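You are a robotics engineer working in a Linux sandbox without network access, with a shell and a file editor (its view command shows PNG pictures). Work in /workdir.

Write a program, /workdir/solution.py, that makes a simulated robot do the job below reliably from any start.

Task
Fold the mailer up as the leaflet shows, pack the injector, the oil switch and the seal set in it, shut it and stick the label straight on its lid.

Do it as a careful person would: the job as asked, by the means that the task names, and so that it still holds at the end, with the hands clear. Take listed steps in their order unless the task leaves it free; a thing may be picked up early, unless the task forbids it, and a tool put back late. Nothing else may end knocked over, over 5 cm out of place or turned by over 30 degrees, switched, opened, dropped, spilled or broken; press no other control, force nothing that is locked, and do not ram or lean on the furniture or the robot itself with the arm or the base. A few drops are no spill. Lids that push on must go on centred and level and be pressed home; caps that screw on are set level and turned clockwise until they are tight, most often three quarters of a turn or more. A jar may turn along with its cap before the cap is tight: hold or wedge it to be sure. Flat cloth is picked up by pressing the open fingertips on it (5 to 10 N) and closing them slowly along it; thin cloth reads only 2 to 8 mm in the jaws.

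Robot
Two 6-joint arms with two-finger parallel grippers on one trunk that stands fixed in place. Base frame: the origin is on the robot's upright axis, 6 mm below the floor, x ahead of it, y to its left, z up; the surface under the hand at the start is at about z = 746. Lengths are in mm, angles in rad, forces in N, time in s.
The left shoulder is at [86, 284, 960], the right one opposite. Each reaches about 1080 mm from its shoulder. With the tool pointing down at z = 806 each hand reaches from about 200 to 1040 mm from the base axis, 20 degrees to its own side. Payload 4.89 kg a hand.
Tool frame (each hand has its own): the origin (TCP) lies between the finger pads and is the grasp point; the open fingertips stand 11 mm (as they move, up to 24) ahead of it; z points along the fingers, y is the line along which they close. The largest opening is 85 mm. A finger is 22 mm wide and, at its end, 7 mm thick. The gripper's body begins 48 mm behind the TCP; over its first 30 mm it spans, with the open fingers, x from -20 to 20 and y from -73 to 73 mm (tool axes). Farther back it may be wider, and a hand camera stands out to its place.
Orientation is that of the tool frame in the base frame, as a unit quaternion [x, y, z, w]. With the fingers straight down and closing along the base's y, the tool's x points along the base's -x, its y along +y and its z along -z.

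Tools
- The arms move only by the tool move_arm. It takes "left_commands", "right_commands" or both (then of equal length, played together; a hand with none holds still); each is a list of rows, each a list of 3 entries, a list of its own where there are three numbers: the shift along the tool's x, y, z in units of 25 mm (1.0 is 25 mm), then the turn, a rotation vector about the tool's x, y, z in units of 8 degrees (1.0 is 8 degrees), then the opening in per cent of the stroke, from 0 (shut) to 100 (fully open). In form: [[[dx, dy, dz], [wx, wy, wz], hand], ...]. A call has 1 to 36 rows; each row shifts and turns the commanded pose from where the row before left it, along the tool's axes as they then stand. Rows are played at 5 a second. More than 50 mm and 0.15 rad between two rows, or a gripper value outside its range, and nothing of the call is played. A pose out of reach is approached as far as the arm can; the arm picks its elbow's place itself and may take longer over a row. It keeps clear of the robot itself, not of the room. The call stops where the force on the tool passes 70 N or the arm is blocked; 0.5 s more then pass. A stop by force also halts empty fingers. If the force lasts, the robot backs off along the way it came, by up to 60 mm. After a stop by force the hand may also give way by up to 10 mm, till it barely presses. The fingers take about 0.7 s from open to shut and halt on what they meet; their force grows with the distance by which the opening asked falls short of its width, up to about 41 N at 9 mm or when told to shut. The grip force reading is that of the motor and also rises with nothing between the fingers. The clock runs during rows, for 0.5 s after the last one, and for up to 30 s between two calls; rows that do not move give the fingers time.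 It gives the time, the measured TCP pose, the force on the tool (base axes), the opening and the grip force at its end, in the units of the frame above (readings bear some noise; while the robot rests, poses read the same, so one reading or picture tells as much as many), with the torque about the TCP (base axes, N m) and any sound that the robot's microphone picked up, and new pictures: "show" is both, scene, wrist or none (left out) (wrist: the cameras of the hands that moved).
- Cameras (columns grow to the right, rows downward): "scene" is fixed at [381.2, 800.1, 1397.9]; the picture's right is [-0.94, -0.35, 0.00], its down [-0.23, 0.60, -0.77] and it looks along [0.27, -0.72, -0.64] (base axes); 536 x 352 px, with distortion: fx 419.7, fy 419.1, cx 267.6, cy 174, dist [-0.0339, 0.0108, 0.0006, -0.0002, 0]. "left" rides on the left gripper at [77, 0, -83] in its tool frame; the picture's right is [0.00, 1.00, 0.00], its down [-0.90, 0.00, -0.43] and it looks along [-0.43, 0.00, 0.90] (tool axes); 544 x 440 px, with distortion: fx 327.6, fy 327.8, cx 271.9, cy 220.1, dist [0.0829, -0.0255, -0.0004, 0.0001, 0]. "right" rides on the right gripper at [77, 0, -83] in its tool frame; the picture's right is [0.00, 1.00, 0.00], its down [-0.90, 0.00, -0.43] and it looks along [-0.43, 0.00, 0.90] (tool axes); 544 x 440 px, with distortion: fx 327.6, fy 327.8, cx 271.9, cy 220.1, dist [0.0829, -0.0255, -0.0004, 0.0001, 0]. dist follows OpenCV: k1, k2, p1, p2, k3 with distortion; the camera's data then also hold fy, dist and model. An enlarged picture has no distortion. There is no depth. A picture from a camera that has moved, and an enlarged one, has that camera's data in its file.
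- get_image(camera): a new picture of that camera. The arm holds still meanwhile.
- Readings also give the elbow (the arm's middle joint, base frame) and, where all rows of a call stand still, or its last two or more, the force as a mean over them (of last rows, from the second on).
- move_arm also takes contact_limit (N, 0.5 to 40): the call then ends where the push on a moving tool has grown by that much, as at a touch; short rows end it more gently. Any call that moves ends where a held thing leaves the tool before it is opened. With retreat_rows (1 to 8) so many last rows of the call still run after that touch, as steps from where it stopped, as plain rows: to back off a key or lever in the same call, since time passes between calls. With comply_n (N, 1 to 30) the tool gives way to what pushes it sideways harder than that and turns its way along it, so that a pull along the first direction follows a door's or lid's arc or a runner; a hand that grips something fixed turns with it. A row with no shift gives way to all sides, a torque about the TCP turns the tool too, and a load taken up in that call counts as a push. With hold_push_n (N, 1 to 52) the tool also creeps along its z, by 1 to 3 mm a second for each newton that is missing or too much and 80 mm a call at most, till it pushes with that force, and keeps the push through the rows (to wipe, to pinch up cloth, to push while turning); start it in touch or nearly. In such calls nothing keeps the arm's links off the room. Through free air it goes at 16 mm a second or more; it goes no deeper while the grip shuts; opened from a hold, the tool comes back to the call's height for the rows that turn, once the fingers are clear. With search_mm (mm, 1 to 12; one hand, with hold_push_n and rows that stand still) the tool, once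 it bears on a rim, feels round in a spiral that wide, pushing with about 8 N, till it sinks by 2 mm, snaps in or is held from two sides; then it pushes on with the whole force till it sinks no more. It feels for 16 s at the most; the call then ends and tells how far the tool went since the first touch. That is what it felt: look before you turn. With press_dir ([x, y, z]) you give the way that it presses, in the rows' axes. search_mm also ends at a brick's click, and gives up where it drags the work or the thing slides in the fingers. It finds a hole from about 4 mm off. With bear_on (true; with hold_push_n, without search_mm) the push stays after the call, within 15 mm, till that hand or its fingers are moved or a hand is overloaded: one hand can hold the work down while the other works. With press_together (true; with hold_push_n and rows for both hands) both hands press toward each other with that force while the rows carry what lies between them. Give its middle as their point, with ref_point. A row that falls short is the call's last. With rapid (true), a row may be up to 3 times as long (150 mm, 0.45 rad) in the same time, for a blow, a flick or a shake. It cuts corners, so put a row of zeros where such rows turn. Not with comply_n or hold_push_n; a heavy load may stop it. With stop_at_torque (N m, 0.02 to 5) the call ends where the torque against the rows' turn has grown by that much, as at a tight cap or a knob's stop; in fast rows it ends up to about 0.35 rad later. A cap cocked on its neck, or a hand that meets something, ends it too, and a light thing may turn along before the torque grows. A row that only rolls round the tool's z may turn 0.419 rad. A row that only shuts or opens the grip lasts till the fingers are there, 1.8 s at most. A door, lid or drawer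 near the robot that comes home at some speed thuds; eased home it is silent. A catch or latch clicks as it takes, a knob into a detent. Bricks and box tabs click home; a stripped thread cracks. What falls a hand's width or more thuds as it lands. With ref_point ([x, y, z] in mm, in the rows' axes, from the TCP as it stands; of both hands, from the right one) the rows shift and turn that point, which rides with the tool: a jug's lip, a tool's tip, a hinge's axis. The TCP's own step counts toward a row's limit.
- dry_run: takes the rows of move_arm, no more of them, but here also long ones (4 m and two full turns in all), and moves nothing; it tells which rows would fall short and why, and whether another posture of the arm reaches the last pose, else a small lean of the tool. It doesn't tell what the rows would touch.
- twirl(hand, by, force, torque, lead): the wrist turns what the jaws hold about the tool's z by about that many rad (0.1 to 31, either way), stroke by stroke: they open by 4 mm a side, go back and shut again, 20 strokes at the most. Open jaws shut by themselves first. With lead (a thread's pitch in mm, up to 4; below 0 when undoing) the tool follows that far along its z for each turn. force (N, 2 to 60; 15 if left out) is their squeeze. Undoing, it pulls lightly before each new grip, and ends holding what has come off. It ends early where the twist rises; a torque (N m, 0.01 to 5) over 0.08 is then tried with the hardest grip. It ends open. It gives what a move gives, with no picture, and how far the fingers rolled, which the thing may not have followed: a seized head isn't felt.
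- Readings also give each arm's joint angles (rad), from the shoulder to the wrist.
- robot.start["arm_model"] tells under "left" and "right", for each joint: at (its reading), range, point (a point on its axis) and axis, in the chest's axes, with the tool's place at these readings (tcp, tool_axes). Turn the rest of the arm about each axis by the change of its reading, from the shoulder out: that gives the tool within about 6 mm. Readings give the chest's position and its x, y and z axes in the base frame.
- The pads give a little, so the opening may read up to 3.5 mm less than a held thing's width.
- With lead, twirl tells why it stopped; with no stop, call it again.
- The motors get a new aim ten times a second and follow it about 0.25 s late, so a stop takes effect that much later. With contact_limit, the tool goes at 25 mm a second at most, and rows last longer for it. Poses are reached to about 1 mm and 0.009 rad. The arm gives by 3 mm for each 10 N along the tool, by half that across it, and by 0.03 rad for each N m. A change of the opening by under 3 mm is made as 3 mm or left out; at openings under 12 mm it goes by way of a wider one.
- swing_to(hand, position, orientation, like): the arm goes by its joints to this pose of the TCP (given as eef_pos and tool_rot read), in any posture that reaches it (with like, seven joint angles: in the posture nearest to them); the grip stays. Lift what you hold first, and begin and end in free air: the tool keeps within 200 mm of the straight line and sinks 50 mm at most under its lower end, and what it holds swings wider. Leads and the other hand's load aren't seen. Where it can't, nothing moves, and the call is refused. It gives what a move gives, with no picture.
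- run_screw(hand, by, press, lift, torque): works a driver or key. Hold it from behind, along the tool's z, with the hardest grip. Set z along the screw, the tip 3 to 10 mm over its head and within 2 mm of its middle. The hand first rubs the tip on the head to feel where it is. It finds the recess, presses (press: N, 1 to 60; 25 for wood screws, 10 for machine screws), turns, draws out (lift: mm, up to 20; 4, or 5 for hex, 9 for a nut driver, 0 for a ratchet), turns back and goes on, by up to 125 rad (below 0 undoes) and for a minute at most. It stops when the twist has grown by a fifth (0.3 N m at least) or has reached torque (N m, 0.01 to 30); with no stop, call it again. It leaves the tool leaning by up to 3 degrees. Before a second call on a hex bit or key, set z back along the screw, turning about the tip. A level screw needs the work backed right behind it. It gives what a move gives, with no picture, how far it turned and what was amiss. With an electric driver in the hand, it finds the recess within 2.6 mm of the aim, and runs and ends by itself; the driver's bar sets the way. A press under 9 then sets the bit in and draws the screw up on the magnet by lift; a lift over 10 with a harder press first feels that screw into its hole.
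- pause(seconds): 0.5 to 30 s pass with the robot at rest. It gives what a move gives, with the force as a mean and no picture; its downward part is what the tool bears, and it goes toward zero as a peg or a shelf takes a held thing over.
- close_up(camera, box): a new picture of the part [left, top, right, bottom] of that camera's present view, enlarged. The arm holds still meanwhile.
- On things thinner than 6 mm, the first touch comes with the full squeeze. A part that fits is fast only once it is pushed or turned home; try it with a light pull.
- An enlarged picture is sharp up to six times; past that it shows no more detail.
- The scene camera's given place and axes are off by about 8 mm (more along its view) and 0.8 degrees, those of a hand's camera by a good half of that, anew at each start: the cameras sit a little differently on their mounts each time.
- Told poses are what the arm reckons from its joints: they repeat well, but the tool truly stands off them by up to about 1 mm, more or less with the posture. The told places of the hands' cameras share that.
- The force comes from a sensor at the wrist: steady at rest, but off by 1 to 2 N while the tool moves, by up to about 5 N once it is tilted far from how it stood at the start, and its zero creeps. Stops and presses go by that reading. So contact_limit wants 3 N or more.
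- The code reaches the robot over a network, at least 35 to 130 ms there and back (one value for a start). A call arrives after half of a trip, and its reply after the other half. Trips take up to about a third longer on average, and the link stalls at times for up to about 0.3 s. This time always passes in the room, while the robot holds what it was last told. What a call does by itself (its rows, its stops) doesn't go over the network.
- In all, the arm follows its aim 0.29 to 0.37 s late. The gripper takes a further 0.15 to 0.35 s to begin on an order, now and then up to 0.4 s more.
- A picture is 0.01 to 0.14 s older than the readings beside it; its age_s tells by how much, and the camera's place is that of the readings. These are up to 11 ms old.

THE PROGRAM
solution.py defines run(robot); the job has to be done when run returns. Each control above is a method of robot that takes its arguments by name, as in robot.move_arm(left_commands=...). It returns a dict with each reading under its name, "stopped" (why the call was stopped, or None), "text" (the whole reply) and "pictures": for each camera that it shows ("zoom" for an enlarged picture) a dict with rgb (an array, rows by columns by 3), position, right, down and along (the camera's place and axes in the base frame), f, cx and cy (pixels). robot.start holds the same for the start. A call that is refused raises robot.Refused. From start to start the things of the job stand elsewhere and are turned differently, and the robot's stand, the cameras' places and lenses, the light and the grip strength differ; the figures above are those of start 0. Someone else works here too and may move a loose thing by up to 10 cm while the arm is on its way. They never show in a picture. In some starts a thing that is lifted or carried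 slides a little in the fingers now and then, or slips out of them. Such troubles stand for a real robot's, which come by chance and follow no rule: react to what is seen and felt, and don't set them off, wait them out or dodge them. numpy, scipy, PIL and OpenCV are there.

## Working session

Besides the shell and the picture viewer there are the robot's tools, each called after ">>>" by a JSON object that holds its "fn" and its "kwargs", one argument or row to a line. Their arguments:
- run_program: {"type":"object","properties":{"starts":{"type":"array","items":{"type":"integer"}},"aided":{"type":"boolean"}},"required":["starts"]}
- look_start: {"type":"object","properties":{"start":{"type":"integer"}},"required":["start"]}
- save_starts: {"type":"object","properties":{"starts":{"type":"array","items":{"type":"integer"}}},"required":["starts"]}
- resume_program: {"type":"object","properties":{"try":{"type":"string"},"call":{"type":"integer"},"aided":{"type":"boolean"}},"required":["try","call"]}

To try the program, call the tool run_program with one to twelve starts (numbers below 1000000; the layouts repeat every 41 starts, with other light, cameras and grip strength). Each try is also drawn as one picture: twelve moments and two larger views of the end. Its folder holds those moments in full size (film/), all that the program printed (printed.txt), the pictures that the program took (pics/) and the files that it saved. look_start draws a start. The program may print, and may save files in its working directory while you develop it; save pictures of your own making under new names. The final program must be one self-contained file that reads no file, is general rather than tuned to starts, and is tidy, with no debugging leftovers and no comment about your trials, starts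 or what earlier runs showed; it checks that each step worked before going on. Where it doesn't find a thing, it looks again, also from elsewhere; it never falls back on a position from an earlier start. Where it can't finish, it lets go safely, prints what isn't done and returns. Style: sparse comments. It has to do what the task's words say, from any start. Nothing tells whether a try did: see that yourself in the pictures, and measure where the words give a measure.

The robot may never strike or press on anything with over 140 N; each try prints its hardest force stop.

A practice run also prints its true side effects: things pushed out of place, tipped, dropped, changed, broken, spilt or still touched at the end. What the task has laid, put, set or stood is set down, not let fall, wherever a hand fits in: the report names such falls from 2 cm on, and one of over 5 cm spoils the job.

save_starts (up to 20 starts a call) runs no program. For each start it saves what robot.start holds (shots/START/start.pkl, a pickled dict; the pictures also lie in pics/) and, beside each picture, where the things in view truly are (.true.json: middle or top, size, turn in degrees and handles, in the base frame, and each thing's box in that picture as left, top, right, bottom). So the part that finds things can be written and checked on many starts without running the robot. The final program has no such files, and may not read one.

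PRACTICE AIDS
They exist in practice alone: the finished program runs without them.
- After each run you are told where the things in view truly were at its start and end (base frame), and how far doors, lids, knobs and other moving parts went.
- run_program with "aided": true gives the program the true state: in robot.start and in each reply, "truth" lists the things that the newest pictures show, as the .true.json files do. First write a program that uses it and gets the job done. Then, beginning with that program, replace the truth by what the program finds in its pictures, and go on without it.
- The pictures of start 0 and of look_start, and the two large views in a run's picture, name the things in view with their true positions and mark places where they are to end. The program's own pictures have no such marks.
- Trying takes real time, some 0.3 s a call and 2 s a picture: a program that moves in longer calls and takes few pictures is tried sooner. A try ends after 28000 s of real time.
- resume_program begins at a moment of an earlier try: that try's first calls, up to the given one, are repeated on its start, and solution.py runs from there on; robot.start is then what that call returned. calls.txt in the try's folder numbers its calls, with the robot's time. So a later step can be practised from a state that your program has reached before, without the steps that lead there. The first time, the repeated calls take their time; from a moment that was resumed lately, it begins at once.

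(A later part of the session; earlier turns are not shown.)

View /tmp/a.png

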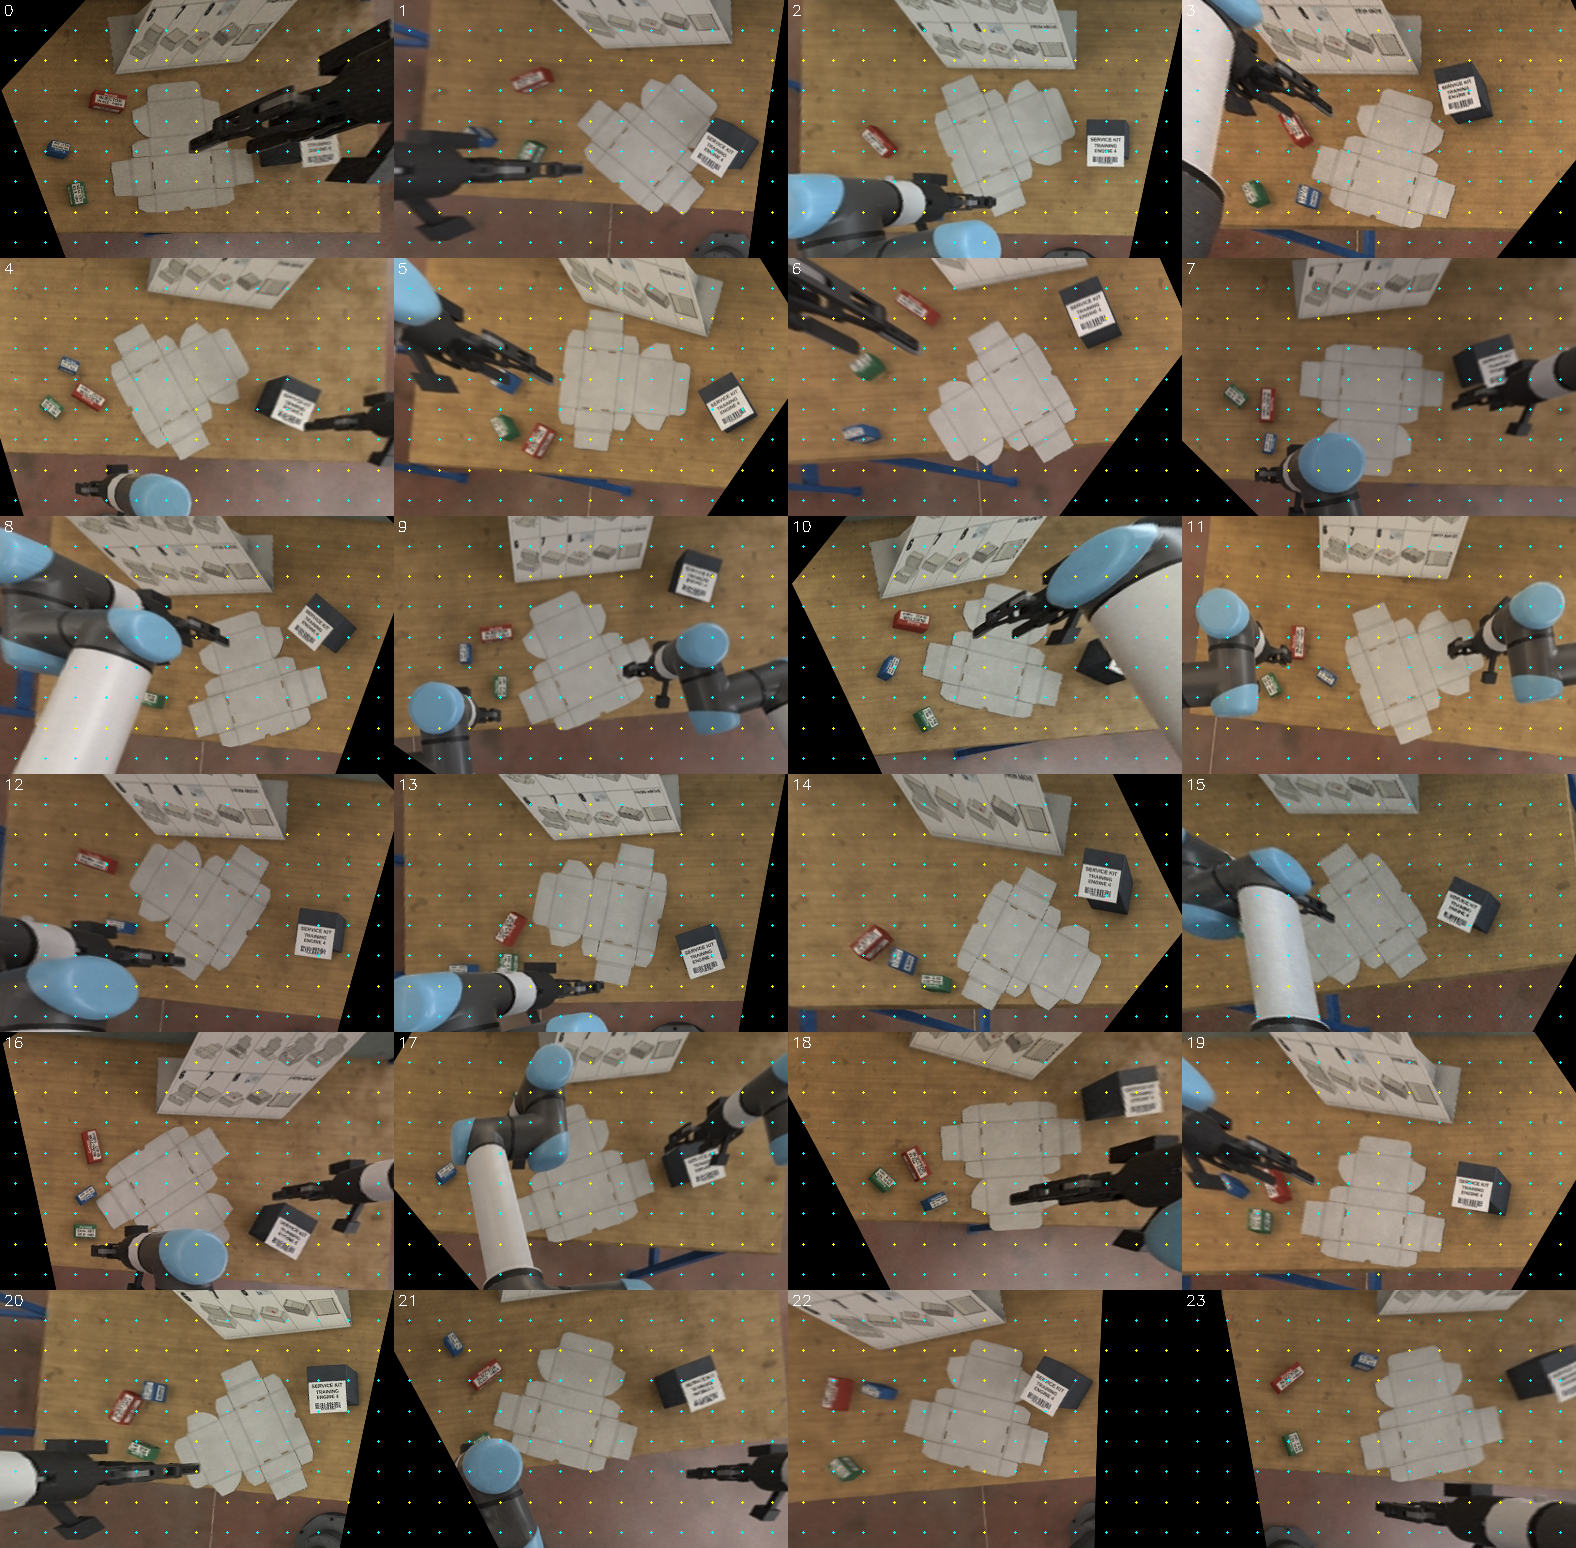

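```bash
cd /workdir && ls -la . dev runs && cat dev/lib.py
```

```text
.:
total 88
drwxr-xr-x  8 agent agent  4096 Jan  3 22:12 .
drwxr-xr-x 22 root  root   4096 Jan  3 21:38 ..
drwxr-xr-x  2 agent agent  4096 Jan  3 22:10 __pycache__
drwxr-xr-x  2 agent agent  4096 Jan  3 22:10 dev
-rwxr-xr-x  1 agent agent   100 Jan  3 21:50 lg.sh
-rwxr-xr-x  1 agent agent   106 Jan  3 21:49 mk.sh
-rw-r--r--  1 agent agent  8108 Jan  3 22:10 model.py
-rw-r--r--  1 agent agent   798 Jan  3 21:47 mont.py
-rw-r--r--  1 agent agent   125 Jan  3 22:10 off.py
-rw-r--r--  1 agent agent  1917 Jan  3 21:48 ortho0.py
-rw-r--r--  1 agent agent   843 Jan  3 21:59 ortho1.py
drwxr-xr-x  2 agent agent  4096 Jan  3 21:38 pics
drwxr-xr-x 15 agent agent  4096 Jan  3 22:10 runs
drwxr-xr-x 28 agent agent  4096 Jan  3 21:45 shots
-rw-r--r--  1 agent agent 13826 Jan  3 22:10 solution.py
drwxr-xr-x  3 agent agent  4096 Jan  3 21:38 start0
-rwxr-xr-x  1 agent agent   137 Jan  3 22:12 zm.sh

dev:
total 36
drwxr-xr-x 2 agent agent 4096 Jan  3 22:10 .
drwxr-xr-x 8 agent agent 4096 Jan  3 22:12 ..
-rw-r--r-- 1 agent agent 1189 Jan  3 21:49 e1.py
-rw-r--r-- 1 agent agent 1296 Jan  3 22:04 e2.py
-rw-r--r-- 1 agent agent  542 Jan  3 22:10 e3.py
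-rw-r--r-- 1 agent agent 2758 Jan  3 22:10 f1.py
-rw-r--r-- 1 agent agent 3028 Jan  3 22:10 geom.py
-rw-r--r-- 1 agent agent 7498 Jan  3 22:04 lib.py

runs:
total 60
drwxr-xr-x 15 agent agent 4096 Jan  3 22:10 .
drwxr-xr-x  8 agent agent 4096 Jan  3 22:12 ..
drwxr-xr-x  4 agent agent 4096 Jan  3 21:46 003_start0
drwxr-xr-x  4 agent agent 4096 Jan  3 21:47 004_start0
drwxr-xr-x  4 agent agent 4096 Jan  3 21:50 005_start0
drwxr-xr-x  4 agent agent 4096 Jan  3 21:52 006_start0
drwxr-xr-x  4 agent agent 4096 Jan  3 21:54 007_start0
drwxr-xr-x  4 agent agent 4096 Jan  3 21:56 008_start0
drwxr-xr-x  4 agent agent 4096 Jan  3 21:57 009_start0
drwxr-xr-x  4 agent agent 4096 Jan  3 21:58 010_start0
drwxr-xr-x  4 agent agent 4096 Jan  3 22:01 011_start0
drwxr-xr-x  4 agent agent 4096 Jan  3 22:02 012_start0
drwxr-xr-x  4 agent agent 4096 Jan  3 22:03 013_start0
drwxr-xr-x  4 agent agent 4096 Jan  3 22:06 014_start0
drwxr-xr-x  4 agent agent 4096 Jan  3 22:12 015_start0
import re
import numpy as np
import cv2
from scipy.spatial.transform import Rotation as Rot

LOG = open('log.txt', 'w', buffering=1)
def note(*a):
    print(*a, file=LOG)
UP = np.array([0.0, 0.0, 1.0])


def vec(*a):
    return np.array(a, float)


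def unit(a):
    a = np.asarray(a, float)
    return a / np.linalg.norm(a)


def turn(axis, deg):
    return Rot.from_euler(axis, deg, degrees=True).as_matrix()


def sind(a):
    return np.sin(np.radians(a))


def cosd(a):
    return np.cos(np.radians(a))


def wrap(a, period=360.0):
    return (a + period / 2) % period - period / 2


def aim(z, x):
    """Tool axes with the fingers along z and the camera on the side of x."""
    z = unit(z)
    y = unit(np.cross(z, x))
    return np.column_stack([np.cross(y, z), y, z])


DOWN = aim(-UP, (-1, 0, 0))


def tip_length(gap):
    """How far the fingertips stand ahead of the TCP at this opening."""
    return np.sqrt(57.5 ** 2 - (gap / 2 - 5.5) ** 2) - 33.0


class Halt(Exception):
    pass


class Pose:
    """Point midway between the fingertips, tool axes and opening in mm."""

    def __init__(self, tip, R, gap):
        self.tip, self.R, self.gap = np.asarray(tip, float), R, float(gap)

    @property
    def tcp(self):
        return self.tip - self.R[:, 2] * tip_length(self.gap)

    def moved(self, d=(0, 0, 0), gap=None):
        return Pose(self.tip + np.asarray(d, float), self.R, self.gap if gap is None else gap)


def between(a, b, t):
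    rv = Rot.from_matrix(a.R.T @ b.R).as_rotvec()
    return Pose(a.tip + t * (b.tip - a.tip), a.R @ Rot.from_rotvec(t * rv).as_matrix(), a.gap + t * (b.gap - a.gap))


class Rig:
    def __init__(self, robot):
        self.robot, self.last = robot, robot.start
        self.at = {}
        for h in ('left', 'right'):
            gap = min(85.0, self.last[h + '_grip_width'])
            self.at[h] = self.measured(h, 0.0 if gap < 2 else gap)

    def measured(self, h, gap=None):
        gap = self.at[h].gap if gap is None else gap
        R = Rot.from_quat(self.last[h + '_tool_rot']).as_matrix()
        return Pose(np.array(self.last[h + '_eef_pos']) + R[:, 2] * tip_length(gap), R, gap)

    def force(self, h):
        return np.array(self.last[h + '_ft_force'])

    def move(self, paths, speed=150.0, rest=0, **options):
        """Play way points for one hand or both; speed in mm/s."""
        paths = {h: [p] if isinstance(p, Pose) else list(p) for h, p in paths.items()}
        count = max(len(p) for p in paths.values())
        track = {h: [self.at[h]] for h in paths}
        for k in range(count):
            legs = {h: (track[h][-1], p[min(k, len(p) - 1)]) for h, p in paths.items()}
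            n = 1.0
            for a, b in legs.values():
                angle = Rot.from_matrix(a.R.T @ b.R).magnitude()
                n = max(n, np.linalg.norm(b.tip - a.tip) / min(speed / 5, 42), angle / 0.14, abs(b.gap - a.gap) / 30)
            n = int(np.ceil(n - 1e-6))
            for h, (a, b) in legs.items():
                track[h] += [between(a, b, (i + 1) / n) for i in range(n)]
        for t in track.values():
            t += [t[-1]] * rest
        total = len(next(iter(track.values()))) - 1
        first, self.lost = 0, False
        while first < total:
            part = {h: [self.at[h]] + t[first + 1:first + 37] for h, t in track.items()}
            rows = {h + '_commands': [[(a.R.T @ (b.tcp - a.tcp) / 25).tolist(),
                                       (Rot.from_matrix(a.R.T @ b.R).as_rotvec(degrees=True) / 8).tolist(),
                                       float(np.clip(b.gap / 0.85, 0, 100))] for a, b in zip(t, t[1:])]
                    for h, t in part.items()}
            self.last = self.robot.move_arm(**rows, **options)
            for h, t in part.items():
                self.at[h] = t[-1]
            self.log(paths)
            if not self.last['stopped']:
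                first += 36
                continue
            found = re.search(r'stopped in row (\d+)', self.last['text'])
            row = int(found.group(1)) if found else 36
            for h, t in part.items():
                self.at[h] = self.measured(h, t[min(row, len(t) - 1)].gap)
            if 'as much as was asked' in self.last['text']:
                return True
            if 'left the tool' not in self.last['text']:
                raise Halt(self.last['stopped'])
            ahead = {h: t[min(first + max(row - 1, 1), total):] for h, t in track.items()}
            touched = self.move(ahead, speed, **options)
            self.lost = True
            return touched
        return False

    def log(self, hands):
        r = self.last
        known = ('time_s', 'left_', 'right_', 'chest', 'left joints', 'right joints')
        extra = [l for l in r['text'].split('\n') if not l.startswith(known)]
        s = 't=%.1f' % r['time_s']
        for h in hands:
            m = self.measured(h)
            M = getattr(self, 'M', None) or Frame((0, 0, 0), 0)
            f = lambda a: ','.join('%.1f' % x for x in a)
            s += ' | %s %s e %s %.1fd F %s g %.1f' % (h[0], f(M.local(m.tip)), f((m.tip - self.at[h].tip) @ M.R), np.degrees(Rot.from_matrix(m.R.T @ self.at[h].R).magnitude()), f(self.force(h) @ M.R), r[h + '_grip_width'])
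        note(s, *[e[:150] for e in extra])


class Frame:
    def __init__(self, origin, yaw):
        self.o, self.yaw, self.R = np.asarray(origin, float), yaw, turn('z', yaw)

    def point(self, *p):
        return self.o + self.R @ np.array(p, float).ravel()

    def local(self, p):
        return (np.asarray(p) - self.o) @ self.R

    def pose(self, tip, R, gap=0.0):
        return Pose(self.point(tip), self.R @ R, gap)


def truth(rig, cams=('scene',), tag=''):
    T = {}
    for c in cams:
        r = rig.robot.get_image(camera=c)
        for t in r.get('truth', []):
            T[t['name']] = t
    m = T.get('mailer')
    if m:
        note('TRUTH', tag, m['centre'], m['yaw'], m['tilt'], {n[7:]: t['now'] for n, t in T.items() if 'now' in t and abs(t['now']) > 0.5})
    return T


def run(robot):
    g = Rig(robot)
    try:
        main(g)
    except Halt as e:
        note('HALT', e)
        truth(g, ('scene', 'left', 'right'))


def project(c, P):
    d = np.asarray(P, float) - c['position']
    z = np.maximum(d @ c['along'], 1e-6)
    x, y = d @ c['right'] / z, d @ c['down'] / z
    k = c.get('dist', np.zeros(5))
    r2 = np.minimum(x * x + y * y, 1.6)
    s = 1 + k[0] * r2 + k[1] * r2 * r2
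    u = x * s + 2 * k[2] * x * y + k[3] * (r2 + 2 * x * x)
    v = y * s + k[2] * (r2 + 2 * y * y) + 2 * k[3] * x * y
    return np.stack([u * c['f'] + c['cx'], v * c.get('fy', c['f']) + c['cy']], -1)


def zoom(g, cam, P, half):
    if cam == 'scene':
        c = g.robot.get_image(camera='scene')['pictures']['scene'] if not hasattr(g, 'scam') else g.scam
        g.scam = c
    else:
        m = g.measured(cam)
        c = dict(position=m.tcp + m.R @ vec(77, 0, -83), right=m.R[:, 1], down=m.R @ vec(-.903, 0, -.43), along=m.R @ vec(-.43, 0, .903), f=327.6, cx=272, cy=220)
    u, v = project(c, P)
    W, H = (536, 352) if cam == 'scene' else (544, 440)
    r = min(half * c['f'] / ((P - c['position']) @ c['along']), W / 2)
    q = r * H / W
    u, v = np.clip(u, r, W - r), np.clip(v, q, H - q)
    return g.robot.close_up(camera=cam, box=[int(u - r), int(v - q), int(u + r), int(v + q)])


def tframe(g,z=746,cams=('scene',),tag=''):
    m=truth(g,cams,tag)['mailer']
    g.M=Frame((*m['centre'][:2],z),m['yaw'])
    return g.M
```

```bash
cd /workdir && cat dev/geom.py dev/f1.py dev/e3.py && cat mk.sh lg.sh zm.sh off.py
```

```text
# The blank, flat, in its own frame: x to the right, y toward the lid, z up from the table.
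# name: (parent, point on the crease, way the panel extends, outline)
def both_halves(half):
    return half + [(-x, y) for x, y in reversed(half)]


PANELS = {
    'base': (None, (0, 0), (0, 1), both_halves([(103.2, -61.5), (103.2, 61.5)])),
    'front': ('base', (0, -61.5), (0, -1),
              both_halves([(4, -111.8), (8.5, -115.5), (10.5, -122), (100, -122), (100, -61.5)])),
    'back': ('base', (0, 61.5), (0, 1), both_halves([(100, 61.5), (100, 122.6)])),
    'lid': ('back', (0, 122.6), (0, 1), both_halves([(92, 122.6), (92, 242.3)])),
    'tuck': ('lid', (0, 242.3), (0, 1),
             both_halves([(87.5, 242.3), (87, 277), (84.5, 287), (77, 295), (66, 298)])),
}
for side in (1, -1):
    for name, parent, crease, outline in (
            ('front ear', 'front', 100, [(100, -121), (133, -118), (157, -105), (157, -67), (153, -63.5), (100, -63.5)]),
            ('back ear', 'back', 100, [(100, 63.5), (153, 63.5), (157, 67), (157, 105), (133, 118), (100, 121)]),
            ('wing', 'lid', 92, [(92, 124), (104, 126.5), (117, 136), (131, 153), (144, 176), (144, 217), (92, 237)]),
            ('outer', 'base', 103.2, [(103.2, -62.5), (164.2, -62.5), (164.2, 62.5), (103.2, 62.5)]),
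            ('top', ('outer', side), 164.2, [(164.2, -59), (171.1, -59), (171.1, 59), (164.2, 59)]),
            ('inner', ('top', side), 171.1, [(171.1, -59), (230.5, -56), (230.5, 56), (171.1, 59)])):
        PANELS[name, side] = (parent, (side * crease, 0), (side, 0), [(side * x, y) for x, y in outline][::side])


def panel_frame(name, angles):
    """Turn and shift that take a point of the flat blank to its place in the folded one."""
    parent, crease, way, _ = PANELS[name]
    if parent is None:
        return np.eye(3), np.zeros(3)
    R0, t0 = panel_frame(parent, angles)
    R = Rot.from_rotvec(vec(way[1], -way[0], 0) * np.radians(angles.get(name, 0.0))).as_matrix()
    pivot = vec(*crease, 1.5)
    return R0 @ R, t0 + R0 @ (pivot - R @ pivot)


def lean(tilt, toward, camera):
    """Tool axes with the wrist leaning toward a bearing and the camera on the side of another."""
    axis = vec(-sind(toward), cosd(toward), 0)
    return Rot.from_rotvec(axis * np.radians(tilt)).as_matrix() @ aim(-UP, (cosd(camera), sind(camera), 0))


# Corners of the shut fingers' ends, from the point between the tips.
TIP_HULL = np.array([(sx * x, sy * y, z) for sx in (1, -1) for sy in (1, -1) for x, y, z in
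                     ((6, 7.3, 0), (9.5, 7.3, -1.5), (11, 7.3, -5), (7, 12.5, -6.5), (7, 14.3, -12))])


def touching(point, push, R):
    """Where the tip of shut fingers stands when they bear on a face at a point."""
    hull = TIP_HULL @ R.T
    return np.asarray(point, float) - push * (hull @ push).max()


def behind(name, spot, angles, R):
    """Tip position of shut fingers that bear on a panel's outer face."""
    Rp, t = panel_frame(name, angles)
    return touching(Rp @ vec(*spot, 0) + t, Rp[:, 2], R)


HAND = {1: 'right', -1: 'left'}


def bearing(side, a):
    """A bearing given for the right half of the mailer, mirrored for the left half."""
    return a if side > 0 else 180 - a


def slant(side, tilt, toward, camera):
    return lean(tilt, bearing(side, toward), bearing(side, camera))


def hold_pose(g, spot, R, force):
    return g.M.pose(touching((*spot, 3 - force / 2.6), -UP, R), R)


def hold(g, hand, spot, R, force=25):
    g.move({hand: [hold_pose(g, spot, R, -260), hold_pose(g, spot, R, -15)]})
    g.move({hand: hold_pose(g, spot, R, force)}, speed=30)


def drag(g, goal, spots):
    R = lean(0, 0, 180)
    start = g.M
    def at(M, z):
        return {h: Pose(M.point(*s, z), R, 0) for h, s in spots.items()}
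    g.move(at(start, 60))
    g.move(at(start, 8))
    g.move(at(start, -1), speed=30)
    steps = [at(Frame(start.o + t * (goal.o - start.o), start.yaw + t * wrap(goal.yaw - start.yaw)), -1) for t in np.linspace(0, 1, 7)[1:]]
    g.M = goal
    g.move({h: [s[h] for s in steps] for h in spots}, speed=100, rest=1)
    g.move(at(goal, 60))


def raise_back(g, over=147):
    M = g.M
    H = lean(45, -135, -45)
    V = lean(0, 0, -90)
    g.move({'left': [hold_pose(g, (-30, -108), V, -150), hold_pose(g, (-30, -108), V, -10)],
            'right': [M.pose((135, 275, 80), lean(50, 0, -90)), M.pose((110, 272, 12), lean(50, 0, -90))]})
    g.move({'left': hold_pose(g, (-30, -108), V, 0).moved((0, 0, -12))}, speed=20, rest=1)
    check(g, 'seesaw')
    g.move({'right': M.pose((66, 272, 9), lean(50, 0, -90))}, speed=60)
    g.move({'left': hold_pose(g, (-30, -108), V, -40)}, speed=30)
    g.move({'left': hold_pose(g, (-86, -42), H, -30)})
    g.move({'left': hold_pose(g, (-86, -42), H, 28)}, speed=30)
    check(g, 'under')
    path = []
    for a in range(15, 91, 15):
        R = lean(50 - a / 9, a / 3, -90 + a / 9)
        path.append(M.pose(behind('tuck', (62, 268), {'back': a}, R), R))
    g.move({'right': path}, speed=120)
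    g.angles['back'] = 90
    check(g, 'up')
    path = []
    for a, spot, R in ((100, (50, 225), lean(30, 60, -50)), (108, (10, 190), lean(22, 70, -20)), (116, (-30, 155), lean(15, 60, 0))):
        path.append(M.pose(behind('lid', spot, {'back': a}, R), R))
    g.angles['back'] = 116
    g.move({'right': path}, speed=100)
    check(g, 'slid')
    g.angles['back'] = over
    arc = lambda a: M.pose(behind('lid', spot, {'back': a}, R), R)
    g.move({'right': [arc(a) for a in np.linspace(116, over, 4)[1:]]}, speed=60, rest=1)
    check(g, 'over')
    g.angles['back'] = 93
    R2 = lean(28, 70, 0)
    g.move({'right': [arc(130), arc(115), M.pose(behind('lid', spot, {'back': 95}, R2), R2), M.pose(behind('lid', spot, {'back': 70}, R2), R2)]}, speed=80, rest=1)
    check(g, 'free')

def check(g,tag,cams=('scene',)):
    if hasattr(g.robot,'clouds'): return
    r=zoom(g,'scene',g.M.point(0,50,70),330)
    T={t['name']:t for t in r.get('truth',[])}
    m=T.get('mailer')
    if m: note('TRUTH',tag,m['centre'],m['yaw'],m['tilt'],{n[7:]: t['now'] for n, t in T.items() if 'now' in t and abs(t['now']) > 0.5})
    return T
def main(g):
    g.angles={}
    g.M=Frame((641,49.6,746),-83.9)
    drag(g,Frame((484,70,746),-90),{'left':(-120,60),'right':(120,60)})
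    if not hasattr(g.robot,'clouds'): tframe(g)
    raise_back(g)
#!/bin/bash
cd /workdir/dev; cat lib.py "$@" > ../solution.py; python3 -m py_compile ../solution.py; date
#!/bin/bash
cd /workdir; date; d=$(ls -d runs/* | tail -${1:-1} | head -1); echo $d; cat $d/log.txt
#!/bin/bash
cd /workdir; python3 mont.py /tmp/a.png ${1:-4} ${2:-0.75} 0 $(ls $(ls -d runs/* | tail -1)/pics/*zoom.png | tail -${3:-12})
import sys,model
ns=model.load('lib.py',*sys.argv[1:]);f=model.Fake(ns);g=f.rig=ns['Rig'](f);ns['main'](g);print('time',f.t)
```

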